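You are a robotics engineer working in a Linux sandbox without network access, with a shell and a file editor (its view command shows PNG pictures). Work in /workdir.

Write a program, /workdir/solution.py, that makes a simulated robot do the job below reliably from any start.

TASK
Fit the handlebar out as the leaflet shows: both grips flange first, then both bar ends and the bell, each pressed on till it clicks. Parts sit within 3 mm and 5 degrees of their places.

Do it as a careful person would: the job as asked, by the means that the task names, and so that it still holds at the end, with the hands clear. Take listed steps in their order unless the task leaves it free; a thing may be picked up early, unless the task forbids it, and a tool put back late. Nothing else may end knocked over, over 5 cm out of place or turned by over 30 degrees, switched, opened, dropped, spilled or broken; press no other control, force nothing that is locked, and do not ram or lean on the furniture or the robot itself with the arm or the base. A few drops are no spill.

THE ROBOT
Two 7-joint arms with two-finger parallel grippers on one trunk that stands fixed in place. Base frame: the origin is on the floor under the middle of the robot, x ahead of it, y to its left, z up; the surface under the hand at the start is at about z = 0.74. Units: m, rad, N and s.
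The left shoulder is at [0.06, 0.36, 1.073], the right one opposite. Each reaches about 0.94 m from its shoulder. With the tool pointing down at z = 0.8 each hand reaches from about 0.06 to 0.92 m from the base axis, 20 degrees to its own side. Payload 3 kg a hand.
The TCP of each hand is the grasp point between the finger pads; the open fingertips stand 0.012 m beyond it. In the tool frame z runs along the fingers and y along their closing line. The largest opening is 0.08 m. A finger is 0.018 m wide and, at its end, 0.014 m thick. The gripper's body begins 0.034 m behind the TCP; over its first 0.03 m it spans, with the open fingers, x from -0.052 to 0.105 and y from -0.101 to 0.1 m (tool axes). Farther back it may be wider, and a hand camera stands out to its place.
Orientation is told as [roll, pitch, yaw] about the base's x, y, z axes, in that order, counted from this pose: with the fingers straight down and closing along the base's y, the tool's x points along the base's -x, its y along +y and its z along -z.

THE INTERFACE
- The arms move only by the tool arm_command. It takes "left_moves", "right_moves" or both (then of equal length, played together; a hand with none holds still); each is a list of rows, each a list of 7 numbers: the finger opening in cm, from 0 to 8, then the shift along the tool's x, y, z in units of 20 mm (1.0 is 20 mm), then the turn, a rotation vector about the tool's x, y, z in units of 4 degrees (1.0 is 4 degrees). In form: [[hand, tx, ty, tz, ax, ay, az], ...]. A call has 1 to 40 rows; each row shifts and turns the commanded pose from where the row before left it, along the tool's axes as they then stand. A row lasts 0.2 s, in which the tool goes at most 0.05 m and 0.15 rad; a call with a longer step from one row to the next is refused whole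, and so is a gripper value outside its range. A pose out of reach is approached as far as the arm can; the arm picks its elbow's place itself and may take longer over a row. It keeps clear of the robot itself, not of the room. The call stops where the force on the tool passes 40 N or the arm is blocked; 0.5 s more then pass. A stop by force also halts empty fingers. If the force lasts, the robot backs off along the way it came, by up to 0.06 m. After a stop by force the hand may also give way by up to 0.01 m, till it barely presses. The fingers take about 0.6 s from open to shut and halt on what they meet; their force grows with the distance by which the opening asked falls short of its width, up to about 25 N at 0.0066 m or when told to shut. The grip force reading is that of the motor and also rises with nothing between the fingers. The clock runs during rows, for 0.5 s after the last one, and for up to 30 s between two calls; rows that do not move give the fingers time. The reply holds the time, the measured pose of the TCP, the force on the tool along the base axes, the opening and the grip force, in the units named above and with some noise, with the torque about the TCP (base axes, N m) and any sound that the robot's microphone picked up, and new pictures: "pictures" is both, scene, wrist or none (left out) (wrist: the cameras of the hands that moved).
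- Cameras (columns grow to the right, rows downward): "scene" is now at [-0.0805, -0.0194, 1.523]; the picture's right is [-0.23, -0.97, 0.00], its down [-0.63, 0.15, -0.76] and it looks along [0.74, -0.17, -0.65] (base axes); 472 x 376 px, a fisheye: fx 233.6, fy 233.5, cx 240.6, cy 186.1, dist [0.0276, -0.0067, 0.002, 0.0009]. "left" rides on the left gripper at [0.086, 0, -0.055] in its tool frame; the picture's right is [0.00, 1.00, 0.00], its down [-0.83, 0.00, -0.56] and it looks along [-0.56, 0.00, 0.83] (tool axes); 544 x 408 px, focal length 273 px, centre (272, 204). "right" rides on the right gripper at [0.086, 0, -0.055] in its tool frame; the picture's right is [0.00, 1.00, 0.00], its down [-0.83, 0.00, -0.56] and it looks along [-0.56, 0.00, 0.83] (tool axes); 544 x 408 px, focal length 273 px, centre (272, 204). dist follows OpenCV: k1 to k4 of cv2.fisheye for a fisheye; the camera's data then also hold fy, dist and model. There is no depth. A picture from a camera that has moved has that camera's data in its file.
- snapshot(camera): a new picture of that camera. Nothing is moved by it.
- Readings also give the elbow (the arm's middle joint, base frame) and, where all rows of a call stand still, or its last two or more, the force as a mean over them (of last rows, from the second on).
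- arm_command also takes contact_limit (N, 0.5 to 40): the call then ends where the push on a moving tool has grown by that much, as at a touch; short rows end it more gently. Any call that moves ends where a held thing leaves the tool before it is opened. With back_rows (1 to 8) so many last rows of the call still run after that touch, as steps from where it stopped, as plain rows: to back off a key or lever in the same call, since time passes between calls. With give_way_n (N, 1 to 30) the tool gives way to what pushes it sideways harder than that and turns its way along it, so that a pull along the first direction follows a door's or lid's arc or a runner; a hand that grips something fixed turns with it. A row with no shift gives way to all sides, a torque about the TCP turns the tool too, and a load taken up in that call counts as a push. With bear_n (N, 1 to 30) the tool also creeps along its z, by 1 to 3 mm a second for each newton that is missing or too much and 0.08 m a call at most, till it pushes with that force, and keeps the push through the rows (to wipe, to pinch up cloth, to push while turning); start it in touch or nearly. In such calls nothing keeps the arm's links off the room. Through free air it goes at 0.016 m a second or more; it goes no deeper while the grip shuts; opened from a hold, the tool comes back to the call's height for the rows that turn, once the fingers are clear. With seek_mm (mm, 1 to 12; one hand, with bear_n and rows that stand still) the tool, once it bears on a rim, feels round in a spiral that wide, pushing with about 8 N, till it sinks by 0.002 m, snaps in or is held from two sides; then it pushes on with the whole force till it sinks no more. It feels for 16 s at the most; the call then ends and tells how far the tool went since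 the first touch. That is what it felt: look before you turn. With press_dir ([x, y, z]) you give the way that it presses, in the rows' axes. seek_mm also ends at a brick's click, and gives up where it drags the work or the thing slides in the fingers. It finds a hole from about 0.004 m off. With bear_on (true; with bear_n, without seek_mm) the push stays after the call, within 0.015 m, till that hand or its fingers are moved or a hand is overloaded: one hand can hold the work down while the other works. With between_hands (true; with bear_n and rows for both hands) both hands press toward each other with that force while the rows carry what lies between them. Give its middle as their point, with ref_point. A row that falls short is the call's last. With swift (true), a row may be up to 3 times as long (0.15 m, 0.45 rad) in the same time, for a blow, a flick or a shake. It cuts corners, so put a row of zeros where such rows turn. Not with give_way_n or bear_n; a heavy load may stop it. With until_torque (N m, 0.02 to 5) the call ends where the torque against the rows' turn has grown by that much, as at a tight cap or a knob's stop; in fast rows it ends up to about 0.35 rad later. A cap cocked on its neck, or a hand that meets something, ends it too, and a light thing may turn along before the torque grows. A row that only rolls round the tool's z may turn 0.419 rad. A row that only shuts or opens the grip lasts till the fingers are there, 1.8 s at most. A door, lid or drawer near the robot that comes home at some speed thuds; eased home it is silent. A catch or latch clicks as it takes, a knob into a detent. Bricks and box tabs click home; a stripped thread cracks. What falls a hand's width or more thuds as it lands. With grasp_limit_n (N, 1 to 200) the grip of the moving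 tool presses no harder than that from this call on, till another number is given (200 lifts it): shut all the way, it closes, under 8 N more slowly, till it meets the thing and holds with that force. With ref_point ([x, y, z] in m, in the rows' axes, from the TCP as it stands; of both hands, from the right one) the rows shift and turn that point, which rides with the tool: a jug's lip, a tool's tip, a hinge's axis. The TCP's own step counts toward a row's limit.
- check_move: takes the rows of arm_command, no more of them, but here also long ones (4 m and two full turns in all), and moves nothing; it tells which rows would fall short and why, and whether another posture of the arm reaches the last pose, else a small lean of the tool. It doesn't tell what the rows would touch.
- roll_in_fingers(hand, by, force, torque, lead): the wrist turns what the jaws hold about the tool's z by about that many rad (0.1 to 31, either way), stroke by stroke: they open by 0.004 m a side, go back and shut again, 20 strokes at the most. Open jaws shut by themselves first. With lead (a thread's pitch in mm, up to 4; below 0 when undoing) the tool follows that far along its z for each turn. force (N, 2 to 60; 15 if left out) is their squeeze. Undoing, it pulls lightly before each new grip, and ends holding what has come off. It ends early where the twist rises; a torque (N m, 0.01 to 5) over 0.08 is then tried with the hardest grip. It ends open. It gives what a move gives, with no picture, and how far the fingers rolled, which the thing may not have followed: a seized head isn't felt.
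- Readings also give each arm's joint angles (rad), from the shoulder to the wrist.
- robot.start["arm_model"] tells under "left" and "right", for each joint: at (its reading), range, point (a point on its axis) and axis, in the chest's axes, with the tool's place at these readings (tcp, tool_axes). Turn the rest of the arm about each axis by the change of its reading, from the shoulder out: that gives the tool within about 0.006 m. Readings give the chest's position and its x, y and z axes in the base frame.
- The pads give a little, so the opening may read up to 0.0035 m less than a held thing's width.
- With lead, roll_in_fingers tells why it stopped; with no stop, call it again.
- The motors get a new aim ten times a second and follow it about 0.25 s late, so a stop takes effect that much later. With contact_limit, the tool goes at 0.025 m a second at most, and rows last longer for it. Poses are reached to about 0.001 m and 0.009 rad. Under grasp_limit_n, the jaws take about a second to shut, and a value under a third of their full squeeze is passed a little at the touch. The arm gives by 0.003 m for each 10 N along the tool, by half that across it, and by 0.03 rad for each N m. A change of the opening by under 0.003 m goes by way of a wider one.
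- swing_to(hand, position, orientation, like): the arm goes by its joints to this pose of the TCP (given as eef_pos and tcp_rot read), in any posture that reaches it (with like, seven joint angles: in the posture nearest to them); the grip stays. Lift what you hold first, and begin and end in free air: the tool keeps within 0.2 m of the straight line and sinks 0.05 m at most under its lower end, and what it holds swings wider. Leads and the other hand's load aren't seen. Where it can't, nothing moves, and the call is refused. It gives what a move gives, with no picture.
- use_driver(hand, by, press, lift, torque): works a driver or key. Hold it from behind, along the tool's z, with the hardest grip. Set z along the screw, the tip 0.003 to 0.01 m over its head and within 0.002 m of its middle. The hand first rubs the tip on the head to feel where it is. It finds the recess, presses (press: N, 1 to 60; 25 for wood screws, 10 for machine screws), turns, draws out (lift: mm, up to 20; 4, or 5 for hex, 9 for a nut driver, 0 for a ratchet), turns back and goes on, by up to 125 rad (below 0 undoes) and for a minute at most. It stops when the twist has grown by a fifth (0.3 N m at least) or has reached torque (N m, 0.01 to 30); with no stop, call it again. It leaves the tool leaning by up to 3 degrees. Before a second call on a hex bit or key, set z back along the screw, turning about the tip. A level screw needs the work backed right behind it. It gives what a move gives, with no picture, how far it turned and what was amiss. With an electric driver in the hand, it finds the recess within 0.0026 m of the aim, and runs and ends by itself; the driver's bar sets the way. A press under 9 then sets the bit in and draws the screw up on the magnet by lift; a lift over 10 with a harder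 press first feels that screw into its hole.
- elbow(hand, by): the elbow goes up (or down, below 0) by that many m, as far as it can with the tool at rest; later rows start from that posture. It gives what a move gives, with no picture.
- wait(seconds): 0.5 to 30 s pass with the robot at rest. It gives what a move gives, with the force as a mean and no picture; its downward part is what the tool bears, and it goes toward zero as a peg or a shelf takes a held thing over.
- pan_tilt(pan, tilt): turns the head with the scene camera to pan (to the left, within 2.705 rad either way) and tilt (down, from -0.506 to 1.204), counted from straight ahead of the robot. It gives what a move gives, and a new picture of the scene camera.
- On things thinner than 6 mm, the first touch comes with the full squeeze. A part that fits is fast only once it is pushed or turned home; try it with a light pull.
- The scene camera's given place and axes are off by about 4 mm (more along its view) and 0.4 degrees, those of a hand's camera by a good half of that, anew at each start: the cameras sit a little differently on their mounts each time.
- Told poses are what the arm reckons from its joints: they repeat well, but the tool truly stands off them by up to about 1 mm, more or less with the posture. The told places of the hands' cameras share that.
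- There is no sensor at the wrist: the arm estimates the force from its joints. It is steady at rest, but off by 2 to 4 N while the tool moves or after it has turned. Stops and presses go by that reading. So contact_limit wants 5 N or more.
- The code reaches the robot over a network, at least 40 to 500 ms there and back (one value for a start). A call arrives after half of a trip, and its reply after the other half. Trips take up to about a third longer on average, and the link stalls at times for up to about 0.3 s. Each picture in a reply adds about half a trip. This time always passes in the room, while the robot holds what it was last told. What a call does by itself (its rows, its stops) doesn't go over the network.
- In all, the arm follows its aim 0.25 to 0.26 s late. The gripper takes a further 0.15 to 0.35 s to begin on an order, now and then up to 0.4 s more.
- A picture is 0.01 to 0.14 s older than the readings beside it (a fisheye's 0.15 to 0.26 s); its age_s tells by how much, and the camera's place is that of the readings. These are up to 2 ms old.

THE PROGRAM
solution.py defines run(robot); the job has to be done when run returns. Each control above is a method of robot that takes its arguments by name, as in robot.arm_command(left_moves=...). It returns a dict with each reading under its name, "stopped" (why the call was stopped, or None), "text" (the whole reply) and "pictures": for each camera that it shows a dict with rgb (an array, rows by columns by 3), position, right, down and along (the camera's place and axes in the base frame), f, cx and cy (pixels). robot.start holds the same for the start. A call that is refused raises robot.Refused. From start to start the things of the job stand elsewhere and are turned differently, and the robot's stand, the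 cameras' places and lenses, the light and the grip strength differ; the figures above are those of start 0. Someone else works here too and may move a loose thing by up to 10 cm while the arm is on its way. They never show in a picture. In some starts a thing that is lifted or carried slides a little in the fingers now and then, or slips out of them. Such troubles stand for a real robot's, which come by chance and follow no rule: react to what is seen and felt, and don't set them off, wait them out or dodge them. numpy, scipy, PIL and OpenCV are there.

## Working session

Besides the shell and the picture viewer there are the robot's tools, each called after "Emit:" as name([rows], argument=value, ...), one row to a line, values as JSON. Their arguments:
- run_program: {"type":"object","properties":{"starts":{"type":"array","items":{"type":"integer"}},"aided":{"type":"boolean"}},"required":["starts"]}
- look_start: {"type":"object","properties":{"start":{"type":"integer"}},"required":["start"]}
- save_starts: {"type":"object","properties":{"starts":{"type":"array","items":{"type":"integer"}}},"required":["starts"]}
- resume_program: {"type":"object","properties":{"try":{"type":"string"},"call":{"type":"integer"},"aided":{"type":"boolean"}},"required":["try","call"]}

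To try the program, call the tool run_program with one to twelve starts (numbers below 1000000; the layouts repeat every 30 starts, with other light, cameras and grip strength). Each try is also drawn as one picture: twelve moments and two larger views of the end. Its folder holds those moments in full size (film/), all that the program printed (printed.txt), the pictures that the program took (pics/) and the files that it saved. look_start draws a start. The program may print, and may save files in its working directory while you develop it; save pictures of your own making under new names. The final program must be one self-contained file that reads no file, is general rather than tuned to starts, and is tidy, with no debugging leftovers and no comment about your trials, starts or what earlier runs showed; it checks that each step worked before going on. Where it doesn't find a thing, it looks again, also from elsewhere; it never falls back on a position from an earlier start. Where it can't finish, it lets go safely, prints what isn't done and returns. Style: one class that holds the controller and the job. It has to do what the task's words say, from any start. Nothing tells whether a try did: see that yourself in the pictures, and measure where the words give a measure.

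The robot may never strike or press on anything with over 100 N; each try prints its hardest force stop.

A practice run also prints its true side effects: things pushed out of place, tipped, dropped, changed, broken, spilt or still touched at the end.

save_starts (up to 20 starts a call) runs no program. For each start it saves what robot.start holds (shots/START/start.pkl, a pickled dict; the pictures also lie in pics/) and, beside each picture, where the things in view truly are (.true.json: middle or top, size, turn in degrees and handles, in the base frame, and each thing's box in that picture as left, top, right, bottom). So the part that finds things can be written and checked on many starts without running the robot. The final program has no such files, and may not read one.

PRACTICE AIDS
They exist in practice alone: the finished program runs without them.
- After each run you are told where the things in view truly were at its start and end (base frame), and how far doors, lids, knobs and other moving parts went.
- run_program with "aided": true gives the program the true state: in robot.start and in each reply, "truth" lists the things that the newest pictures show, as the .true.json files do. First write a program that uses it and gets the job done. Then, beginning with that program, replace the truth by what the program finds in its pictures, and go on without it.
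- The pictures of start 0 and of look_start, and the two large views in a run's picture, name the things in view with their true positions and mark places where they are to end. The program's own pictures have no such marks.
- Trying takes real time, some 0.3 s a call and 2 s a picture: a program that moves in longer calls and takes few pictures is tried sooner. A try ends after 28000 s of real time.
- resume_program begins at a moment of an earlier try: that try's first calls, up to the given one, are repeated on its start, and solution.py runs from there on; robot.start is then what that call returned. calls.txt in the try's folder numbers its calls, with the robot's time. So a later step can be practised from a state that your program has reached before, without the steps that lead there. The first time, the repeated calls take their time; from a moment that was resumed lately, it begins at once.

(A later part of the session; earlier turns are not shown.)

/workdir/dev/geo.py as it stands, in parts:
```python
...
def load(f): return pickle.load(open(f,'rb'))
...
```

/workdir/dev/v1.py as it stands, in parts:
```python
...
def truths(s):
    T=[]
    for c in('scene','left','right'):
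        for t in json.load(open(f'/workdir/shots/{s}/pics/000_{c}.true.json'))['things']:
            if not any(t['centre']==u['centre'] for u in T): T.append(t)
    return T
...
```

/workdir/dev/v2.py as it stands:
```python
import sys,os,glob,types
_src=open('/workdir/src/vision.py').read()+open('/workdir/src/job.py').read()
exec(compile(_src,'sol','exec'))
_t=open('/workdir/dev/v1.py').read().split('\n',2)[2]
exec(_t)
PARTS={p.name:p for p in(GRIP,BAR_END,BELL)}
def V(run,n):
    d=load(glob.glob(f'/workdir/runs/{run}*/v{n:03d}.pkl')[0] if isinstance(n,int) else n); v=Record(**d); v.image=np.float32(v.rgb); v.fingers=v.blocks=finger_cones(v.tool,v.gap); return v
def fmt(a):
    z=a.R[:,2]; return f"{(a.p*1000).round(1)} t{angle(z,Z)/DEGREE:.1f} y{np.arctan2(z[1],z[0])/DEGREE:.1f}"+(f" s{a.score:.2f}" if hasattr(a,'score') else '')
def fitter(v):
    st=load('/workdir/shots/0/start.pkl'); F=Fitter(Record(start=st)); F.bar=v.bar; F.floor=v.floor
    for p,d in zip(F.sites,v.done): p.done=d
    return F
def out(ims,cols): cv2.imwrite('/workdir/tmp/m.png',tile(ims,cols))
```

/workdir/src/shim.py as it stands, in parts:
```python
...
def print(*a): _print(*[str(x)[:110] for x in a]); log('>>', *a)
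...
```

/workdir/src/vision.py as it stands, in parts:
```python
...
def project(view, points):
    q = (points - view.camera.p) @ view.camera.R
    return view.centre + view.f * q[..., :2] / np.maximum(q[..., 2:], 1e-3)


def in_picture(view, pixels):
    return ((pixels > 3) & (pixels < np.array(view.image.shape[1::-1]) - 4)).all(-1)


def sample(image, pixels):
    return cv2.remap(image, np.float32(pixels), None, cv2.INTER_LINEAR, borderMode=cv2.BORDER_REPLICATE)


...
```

```bash
cd /workdir; grep -vE "n1 \[|sightings|row 1 steps" runs/016_start18/log.txt | cut -c1-210
```

```text
#1 t343 l n11 pic [ 599.8  199.4 1111.5] [ 0.2 14.4  0.2] F [4.9, 0.0, -2.2] g80.0  
#2 t346 r n11 pic [ 601.2 -201.2 1110.9] [-0.3 14.7 -0.5] F [2.5, -1.5, -0.1] g80.0  
  = find_bar (1.1s) [ 775.5 -122.8  873.8] [-0.1  0.8 -0.2] s0.76
  = survey (3.3s) bell [630.8 -21.2 781.7] t1.6 y126.8 s0.69
#3 t354 r n11 [ 399.9 -400.5 1049.2] [ 0.1  0.1 -0.2] F [2.8, 1.0, 0.5] g80.0  
#4 t357 l n13 pic [630.6 -21.4 953.1] [ 0.2  0.1 -0.1] F [3.8, 0.2, -2.3] g80.0  
  = find (1.7s) [630.  -21.8 783.4] t10.0 y176.1 s0.81
#5 t366 l n18 [ 398.6  400.5 1049.7] [ 0.1  0.1 -0.1] F [3.7, -2.3, -2.4] g80.0  
  = plan (3.4s) right RELAY held [-7.   0.  -9.1] t150.0 y180.0 cost 41.31 grasp [632.9 -23.1 772.4] t155.3 y109.6 yaw 128 tool [ 621.1 -118.4  771.1] t131.0 y-45.0 yaw 135
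#7 t373 r n28 pic [639.7 -43.2 811.3] [ -7.8 -23.4 129.3] F [3.2, 0.7, -0.1] g80.0  
#8 t382 r n26 [ 400.2 -401.  1048.5] [ 0.   0.1 -0.5] F [3.4, 1.4, -2.4] g80.0  
  = plan (2.7s) left RELAY held [ -4.8   0.  -10.2] t160.0 y180.0 cost 43.84 grasp [633.3 -22.7 773.4] t159.8 y-70.1 yaw -70 tool [ 620.3 -125.8  771.4] t131.0 y30.0 yaw -150
#10 t387 l n22 pic [627.2  -7.4 815.4] [ -0.2 -19.9 -69.9] F [-1.1, -0.9, -1.8] g80.0  
  = approach (7.1s) [631.8 -20.9 783.5] t0.5 y-127.1 s0.81
#11 t389 l n3 [625.8  -9.4 802. ] [  0.2 -19.7 -70.1] F [0.0, -1.0, -1.0] g52.0  
#12 t391 l n8 L8 [630.  -19.2 772. ] [  0.2 -19.6 -70.1] F [0.5, -0.2, -0.6] g52.0  
#13 t392 l n1 pic [630. -19. 772.] [  0.2 -19.7 -70.1] F [0.1, 0.0, 0.3] g52.0  
#16 t396 l n4 [631.2 -19.3 773.1] [ -0.2 -19.5 -69.9] F [-1.5, -0.5, 1.1] g38.4  
  = take (7.2s) [-4.8  0.2 -9.7] t160.1 y-179.5
#17 t398 l n5 L10 [628.4 -13.6 791. ] [ -0.2 -19.5 -69.9] F [1.2, 1.0, 2.2] g38.5  
#18 t402 l n35 [ 488.1 -154.7  948.4] [  -0.2   30.5 -128.2] F [2.0, 0.7, 2.2] g32.5  ['left hand out of reach, approached as far as the arm can: row 21 (row 21: the arm would meet the other arm; short by 0.007
#19 t411 l n40 L6 [ 489.1 -155.   946.9] [  -0.2   30.4 -128.7] F [0.2, 0.6, -0.8] g32.5  
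#20 t412 l n15 [ 489.1 -155.   946.9] [  -0.2   30.4 -128.7] F [0.0, 0.1, -0.3] g32.5  ['left hand out of reach, approached as far as the arm can: row 2 (row 2: the arm would meet the other arm; short by 0.014 
#21 t421 l n40 L6 [ 489.1 -155.   946.9] [  -0.2   30.4 -128.7] F [0.5, 1.0, -0.1] g32.5  
#22 t422 l n15 [ 489.1 -155.   946.9] [  -0.2   30.4 -128.7] F [0.2, -0.1, -0.1] g32.5  ['left hand out of reach, approached as far as the arm can: row 2 (row 2: the arm would meet the other arm; short by 0.014
#23 t431 l n40 L6 [ 489.1 -155.   946.9] [  -0.2   30.4 -128.7] F [0.1, 0.1, 0.3] g32.5  
#24 t432 l n15 [ 489.1 -155.   946.9] [  -0.2   30.4 -128.7] F [0.5, -0.4, -0.5] g32.5  ['left hand out of reach, approached as far as the arm can: row 2 (row 2: the arm would meet the other arm; short by 0.014
#25 t441 l n40 L6 [ 489.1 -155.   946.9] [  -0.2   30.4 -128.7] F [-0.7, -0.5, -0.2] g32.5  
#26 t442 l n15 [ 489.1 -155.   946.9] [  -0.2   30.4 -128.7] F [0.6, -0.1, 0.1] g32.5  ['left hand out of reach, approached as far as the arm can: row 2 (row 2: the arm would meet the other arm; short by 0.014 
#27 t451 l n40 L6 [ 489.1 -155.   946.9] [  -0.2   30.4 -128.7] F [-0.7, 0.7, -0.5] g32.5  
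#28 t452 l n15 [ 489.1 -155.   946.9] [  -0.2   30.4 -128.7] F [0.4, -0.2, -0.2] g32.5  ['left hand out of reach, approached as far as the arm can: row 2 (row 2: the arm would meet the other arm; short by 0.014
#29 t460 l n40 L6 [ 489.1 -155.   946.9] [  -0.2   30.4 -128.7] F [0.8, 0.6, 0.4] g32.5  
#30 t462 l n15 [ 489.1 -155.   946.9] [  -0.2   30.4 -128.7] F [-0.4, 0.0, -0.7] g32.5  ['left hand out of reach, approached as far as the arm can: row 2 (row 2: the arm would meet the other arm; short by 0.014
#31 t470 l n40 L6 [ 489.1 -155.   946.9] [  -0.2   30.4 -128.7] F [-0.3, 0.0, -0.5] g32.5  
#32 t472 l n15 [ 489.1 -155.   946.9] [  -0.2   30.4 -128.7] F [0.1, -0.1, -0.4] g32.5  ['left hand out of reach, approached as far as the arm can: row 2 (row 2: the arm would meet the other arm; short by 0.014
#33 t480 l n40 L6 [ 489.1 -155.   946.9] [  -0.2   30.4 -128.7] F [-0.8, -0.4, 0.4] g32.5  
#34 t482 l n15 [ 489.1 -155.   946.9] [  -0.2   30.4 -128.7] F [-0.1, 0.1, -0.7] g32.5  ['left hand out of reach, approached as far as the arm can: row 2 (row 2: the arm would meet the other arm; short by 0.014
#35 t490 l n40 L6 [ 489.1 -155.   946.9] [  -0.2   30.4 -128.7] F [0.3, -1.4, -1.7] g32.5  
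#36 t491 l n15 [ 489.1 -155.   946.9] [  -0.2   30.4 -128.7] F [0.3, -0.1, 0.1] g32.5  ['left hand out of reach, approached as far as the arm can: row 2 (row 2: the arm would meet the other arm; short by 0.014 
#37 t500 l n40 L6 [ 489.1 -155.   946.8] [  -0.2   30.4 -128.7] F [-0.3, -0.5, -1.4] g32.5  
#38 t501 l n15 [ 489.1 -155.   946.9] [  -0.2   30.4 -128.7] F [0.3, -0.1, 0.6] g32.5  ['left hand out of reach, approached as far as the arm can: row 2 (row 2: the arm would meet the other arm; short by 0.014 
#39 t510 l n40 L6 [ 489.1 -155.   946.9] [  -0.2   30.4 -128.7] F [0.9, 0.2, -0.4] g32.5  
#40 t511 l n15 [ 489.1 -155.   946.9] [  -0.2   30.4 -128.7] F [0.3, -0.4, 0.0] g32.5  ['left hand out of reach, approached as far as the arm can: row 2 (row 2: the arm would meet the other arm; short by 0.014 
#41 t520 l n40 L6 [ 489.1 -155.   946.9] [  -0.2   30.4 -128.7] F [-0.4, -0.8, -0.8] g32.5  
#42 t521 l n15 [ 489.1 -155.   946.9] [  -0.2   30.4 -128.7] F [0.8, 0.9, -0.3] g32.5  ['left hand out of reach, approached as far as the arm can: row 2 (row 2: the arm would meet the other arm; short by 0.014 
#43 t530 l n40 L6 [ 489.1 -155.   946.9] [  -0.2   30.4 -128.7] F [-2.2, -0.4, 1.1] g32.5  
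#44 t531 l n15 [ 489.1 -155.   946.9] [  -0.2   30.4 -128.7] F [-0.4, 0.3, -0.2] g32.5  ['left hand out of reach, approached as far as the arm can: row 2 (row 2: the arm would meet the other arm; short by 0.014
#45 t540 l n40 L6 [ 489.1 -155.   946.9] [  -0.2   30.4 -128.7] F [1.4, 1.3, -0.1] g32.5  
#46 t541 l n15 [ 489.1 -155.   946.9] [  -0.2   30.4 -128.7] F [-0.3, -0.1, -0.8] g32.5  ['left hand out of reach, approached as far as the arm can: row 2 (row 2: the arm would meet the other arm; short by 0.01
#47 t550 l n40 L6 [ 489.1 -155.   946.9] [  -0.2   30.4 -128.7] F [-0.4, 0.0, 0.0] g32.5  
#48 t551 l n15 [ 489.1 -155.   946.9] [  -0.2   30.4 -128.7] F [-0.1, 0.0, 0.0] g32.5  ['left hand out of reach, approached as far as the arm can: row 2 (row 2: the arm would meet the other arm; short by 0.014 
#49 t559 l n40 L6 [ 489.1 -155.   946.9] [  -0.2   30.4 -128.7] F [0.1, 0.3, -0.5] g32.5  
#50 t561 l n15 [ 489.1 -155.   946.9] [  -0.2   30.4 -128.7] F [0.0, -0.7, 0.2] g32.5  ['left hand out of reach, approached as far as the arm can: row 2 (row 2: the arm would meet the other arm; short by 0.014 
#51 t569 l n40 L6 [ 489.1 -155.   946.9] [  -0.2   30.4 -128.7] F [-0.3, 0.0, -0.3] g32.5  
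>> Not done: bell
```

```bash
cd /workdir; grep -E "^#(18|19|20|21) |row 1 steps" runs/016_start18/log.txt | head -7 | cut -c1-900; sed -n '/#18 /,/#22 /p' runs/016_start18/log.txt | cut -c1-100; sed -n 168,176p runs/016_start18/calls.txt | cut -c1-200; python - <<'E'
import pickle
st=pickle.load(open('/workdir/shots/0/start.pkl','rb'))
print(st.keys()); print(st['text'][:1500]); print(st['arm_model']['left'])
E
```

```text
#18 t402 l n35 [ 488.1 -154.7  948.4] [  -0.2   30.5 -128.2] F [2.0, 0.7, 2.2] g32.5  ['left hand out of reach, approached as far as the arm can: row 21 (row 21: the arm would meet the other arm; short by 0.007 m and 0.035 rad)']
#19 t411 l n40 L6 [ 489.1 -155.   946.9] [  -0.2   30.4 -128.7] F [0.2, 0.6, -0.8] g32.5  
>> bell: row 1 steps farther than a row can; nothing moved
#20 t412 l n15 [ 489.1 -155.   946.9] [  -0.2   30.4 -128.7] F [0.0, 0.1, -0.3] g32.5  ['left hand out of reach, approached as far as the arm can: row 2 (row 2: the arm would meet the other arm; short by 0.014 m and 0.087 rad)']
#21 t421 l n40 L6 [ 489.1 -155.   946.9] [  -0.2   30.4 -128.7] F [0.5, 1.0, -0.1] g32.5  
>> bell: row 1 steps farther than a row can; nothing moved
>> bell: row 1 steps farther than a row can; nothing moved
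#18 t402 l n35 [ 488.1 -154.7  948.4] [  -0.2   30.5 -128.2] F [2.0, 0.7, 2.2] g32.5  ['left hand ou
#19 t411 l n40 L6 [ 489.1 -155.   946.9] [  -0.2   30.4 -128.7] F [0.2, 0.6, -0.8] g32.5  
>> bell: row 1 steps farther than a row can; nothing moved
#20 t412 l n15 [ 489.1 -155.   946.9] [  -0.2   30.4 -128.7] F [0.0, 0.1, -0.3] g32.5  ['left hand o
#21 t421 l n40 L6 [ 489.1 -155.   946.9] [  -0.2   30.4 -128.7] F [0.5, 1.0, -0.1] g32.5  
>> bell: row 1 steps farther than a row can; nothing moved
#22 t422 l n15 [ 489.1 -155.   946.9] [  -0.2   30.4 -128.7] F [0.2, -0.1, -0.1] g32.5  ['left hand 
168 394.0 s arm_command
169 395.8 s arm_command
170 397.5 s arm_command
171 402.4 s arm_command
172 411.0 s arm_command
173 412.3 s arm_command
174 420.9 s arm_command
175 422.2 s arm_command
176 430.9 s arm_command
dict_keys(['stopped', 'text', 'time_s', 'left_eef_pos', 'left_tcp_rot', 'left_wrist_force', 'left_torque', 'left_finger_gap', 'left_finger_force', 'left_joint angles', 'left_elbow', 'right_eef_pos', 'right_tcp_rot', 'right_wrist_force', 'right_torque', 'right_finger_gap', 'right_finger_force', 'right_joint angles', 'right_elbow', 'chest position', 'chest axes', 'head pan, tilt', 'pictures', 'arm_model'])
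time_s: 0.0
left_eef_pos: [0.5151, 0.1973, 1.1356]
left_tcp_rot: [0.0, -0.002, 0.0]
left_wrist_force: [0.0, 0.0, 0.0]
left_torque: [0.0, 0.0, 0.0]
left_finger_gap: 0.0801
left_finger_force: 0.1
left_joint angles: [0.202, -0.237, 0.129, 2.162, 0.031, 1.213, 0.316]
left_elbow: [0.0631, 0.3491, 1.3991]
right_eef_pos: [0.456, -0.2457, 1.168]
right_tcp_rot: [-0.001, 0.001, 0.002]
right_wrist_force: [0.0, 0.0, 0.0]
right_torque: [0.0, 0.0, 0.0]
right_finger_gap: 0.0801
right_finger_force: 0.1
right_joint angles: [0.143, -0.469, 0.115, 2.292, 0.052, 1.318, 0.232]
right_elbow: [-0.0099, -0.361, 1.3921]
chest position: [0.0, -0.0, 1.073]
chest axes: [[1.0, 0.0004, 0.0], [-0.0004, 1.0, 0.0], [0.0, 0.0, 1.0]]
head pan, tilt: [-0.227, 0.703]
{'at': [0.20316, -0.23719, 0.12915, 2.16316, 0.03159, 1.213, 0.3166], 'range': [[-2.86234, 2.86234], [-1.72788, 1.72788], [-2.86234, 2.86234], [0.10472, 3.03687], [-2.86234, 2.86234], [-0.57596, 3.12414], [-3.64774, 2.07694]], 'point': [[0.06, 0.36, 0.0], [0.06, 0.36, 0.0], [-0.0127, 0.375, 0.3072], [0.063, 0.3485, 0.3264], [0.4314, 0.2247, 0.2695], [0.4314, 0.2247, 0.2695], [0.5151, 0.1972, 0.1625]], 'axis': [[0.0, 0.0, -1.0], [0.2018, 0.9794, 0.0], [0.2301, -0.0474, -0.972], [0.3228, 0.946, 0.0303], [-0.8901, 0.2925, 0.3494], [0.3125, 0.9499, 0.0007], [-0.001, -0.0004, 1.0]], 'slides': [False, False, False, False, False, False, False], 'tcp': [0.5152, 0.1972, 0.0625], 'tool_axes': [[-1.0, 0.0012, -0.001], [0.0012, 1.0, 0.0004], [0.001, 0.0004, -1.0]]}
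```

```bash
cd /workdir; cat > tmp/a.py <<'E'
exec(open('/workdir/dev/v2.py').read())
print(json.load(open('/workdir/shots/0/pics/000_scene.true.json'))['things'][0])
rows=[]
for s in range(30):
    T=truths(s); b=[t for t in T if t['name']=='silver handlebar'][0]['centre']
    for t in T:
        if not any(k in t['name'] for k in ('grip','bar end','bell','handlebar')):
            rows.append((s,t['name'],np.array(t['centre'])-[b[0],b[1],.74],t.get('size')))
import collections
print(collections.Counter(r[1].split()[-1] for r in rows))
for r in sorted(rows,key=lambda r:-r[2][2])[:22]: print(r[0],r[1],(r[2]*1000).round(),r[3])
print('near')
for r in sorted(rows,key=lambda r:max(abs(r[2][0]+.06)-.16,abs(r[2][1])-.44))[:16]: print(r[0],r[1],(r[2]*1000).round(),r[3])
E
python tmp/a.py
```

```text
{'name': 'orange handlebar grip', 'centre': [0.486, 0.15, 0.775], 'size': [0.04, 0.038, 0.12], 'yaw': -80.0, 'tilt': 90, 'foot_top_z': [0.755, 0.795], 'box': [150, 238, 183, 254]}Traceback (most recent call last):
  File "/workdir/tmp/a.py", line 5, in <module>
    T=truths(s); b=[t for t in T if t['name']=='silver handlebar'][0]['centre']
                   ~~~~~~~~~~~~~~~~~~~~~~~~~~~~~~~~~~~~~~~~~~~~~~~^^^
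IndexError: list index out of range
```

```bash
cd /workdir; cat > tmp/a.py <<'E'
exec(open('/workdir/dev/v2.py').read())
rows=[]
for s in range(30):
    T=truths(s); b=[t for t in T if t['name']=='silver handlebar' or 'board' in t['name']]
    if not b: print(s,'nobar'); continue
    b=np.array(b[0]['centre'])+[.06*('board' in b[0]['name']),0,0]
    for t in T:
        if not any(k in t['name'] for k in ('grip','bar end','bell','handlebar')):
            rows.append((s,t['name'],np.array(t['centre'])-[b[0],b[1],.74],t.get('size'),t.get('foot_top_z')))
import collections
print(collections.Counter(r[1].split()[-1] for r in rows))
for r in sorted(rows,key=lambda r:-r[2][2])[:16]: print(r[0],r[1],(r[2]*1000).round(),r[3],r[4])
print('near')
for r in sorted(rows,key=lambda r:max(abs(r[2][0]+.06)-.16,abs(r[2][1])-.44))[:16]: print(r[0],r[1],(r[2]*1000).round(),r[3],r[4])
ims=[cv2.resize(cv2.imread(f'/workdir/shots/{s}/pics/000_scene.png'),(354,282)) for s in range(0,24,2)]
out(ims,4)
E
python tmp/a.py
```

```text
28 nobar
Counter()
near
```

View /workdir/tmp/m.png

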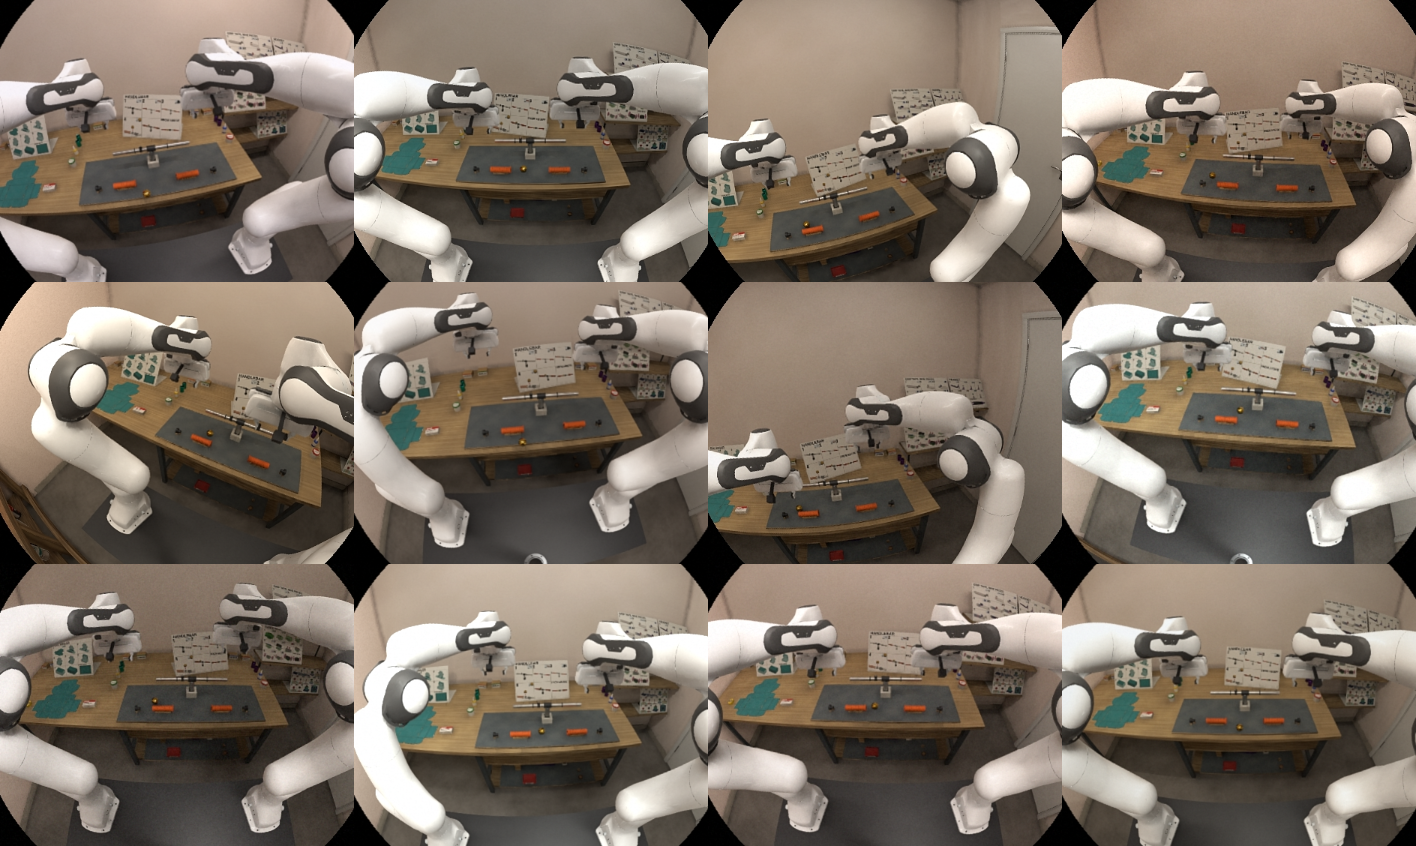

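```bash
cd /workdir; cat > tmp/a.py <<'E'
exec(open('/workdir/dev/v2.py').read())
ims=[]
for s in (3,4,5,6,8,9,10,14,18,23,25,26):
    b=V(f'015_start{s}/',4).bar if os.path.exists(f'/workdir/runs/015_start{s}/v004.pkl') else V('',sorted(glob.glob(f'/workdir/runs/015_start{s}/v*.pkl'))[3]).bar
    x,y=np.mgrid[0.42:-0.3:-0.003,0.72:-0.72:-0.003]
    P=np.dstack([x+b.p[0],y+b.p[1],0*x+.74])
    im=0
    for n in (1,2):
        v=V('',f'/workdir/runs/015_start{s}/v00{n}.pkl')
        uv=project(v,P); I=sample(v.image,uv)*in_picture(v,uv)[...,None]
        im=I if n==1 else np.where((y>0)[...,None],im,I)
    im=np.ascontiguousarray(im[:,:,::-1].astype(np.uint8))
    for xx in (0.2,0.1,-0.22): cv2.line(im,(0,int((0.42-xx)/.003)),(480,int((0.42-xx)/.003)),(0,255,0),1)
    ims.append(im)
out(ims,3)
E
python tmp/a.py
```

```text
Traceback (most recent call last):
  File "/workdir/tmp/a.py", line 4, in <module>
    b=V(f'015_start{s}/',4).bar if os.path.exists(f'/workdir/runs/015_start{s}/v004.pkl') else V('',sorted(glob.glob(f'/workdir/runs/015_start{s}/v*.pkl'))[3]).bar
      ~^^^^^^^^^^^^^^^^^^^^
  File "<string>", line 8, in V
IndexError: list index out of range
```

View /workdir/tmp/m.png

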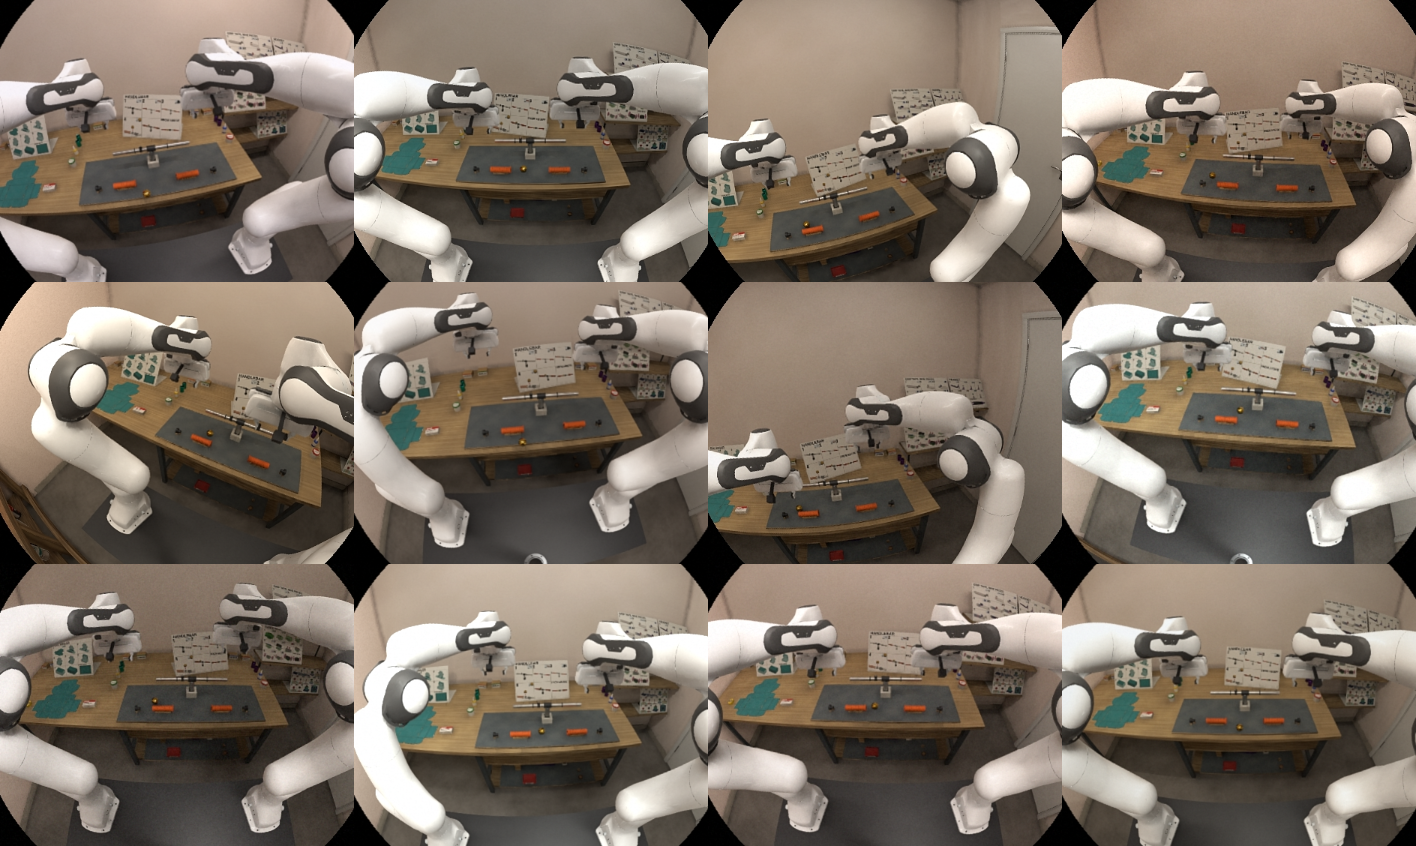

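```bash
cd /workdir; sed -i "s|^    b=V(f.*|    b=V('',sorted(glob.glob(f'/workdir/runs/015_start{s}/v*.pkl'))[3]).bar|" tmp/a.py; python tmp/a.py
```

```text
(no output)
```

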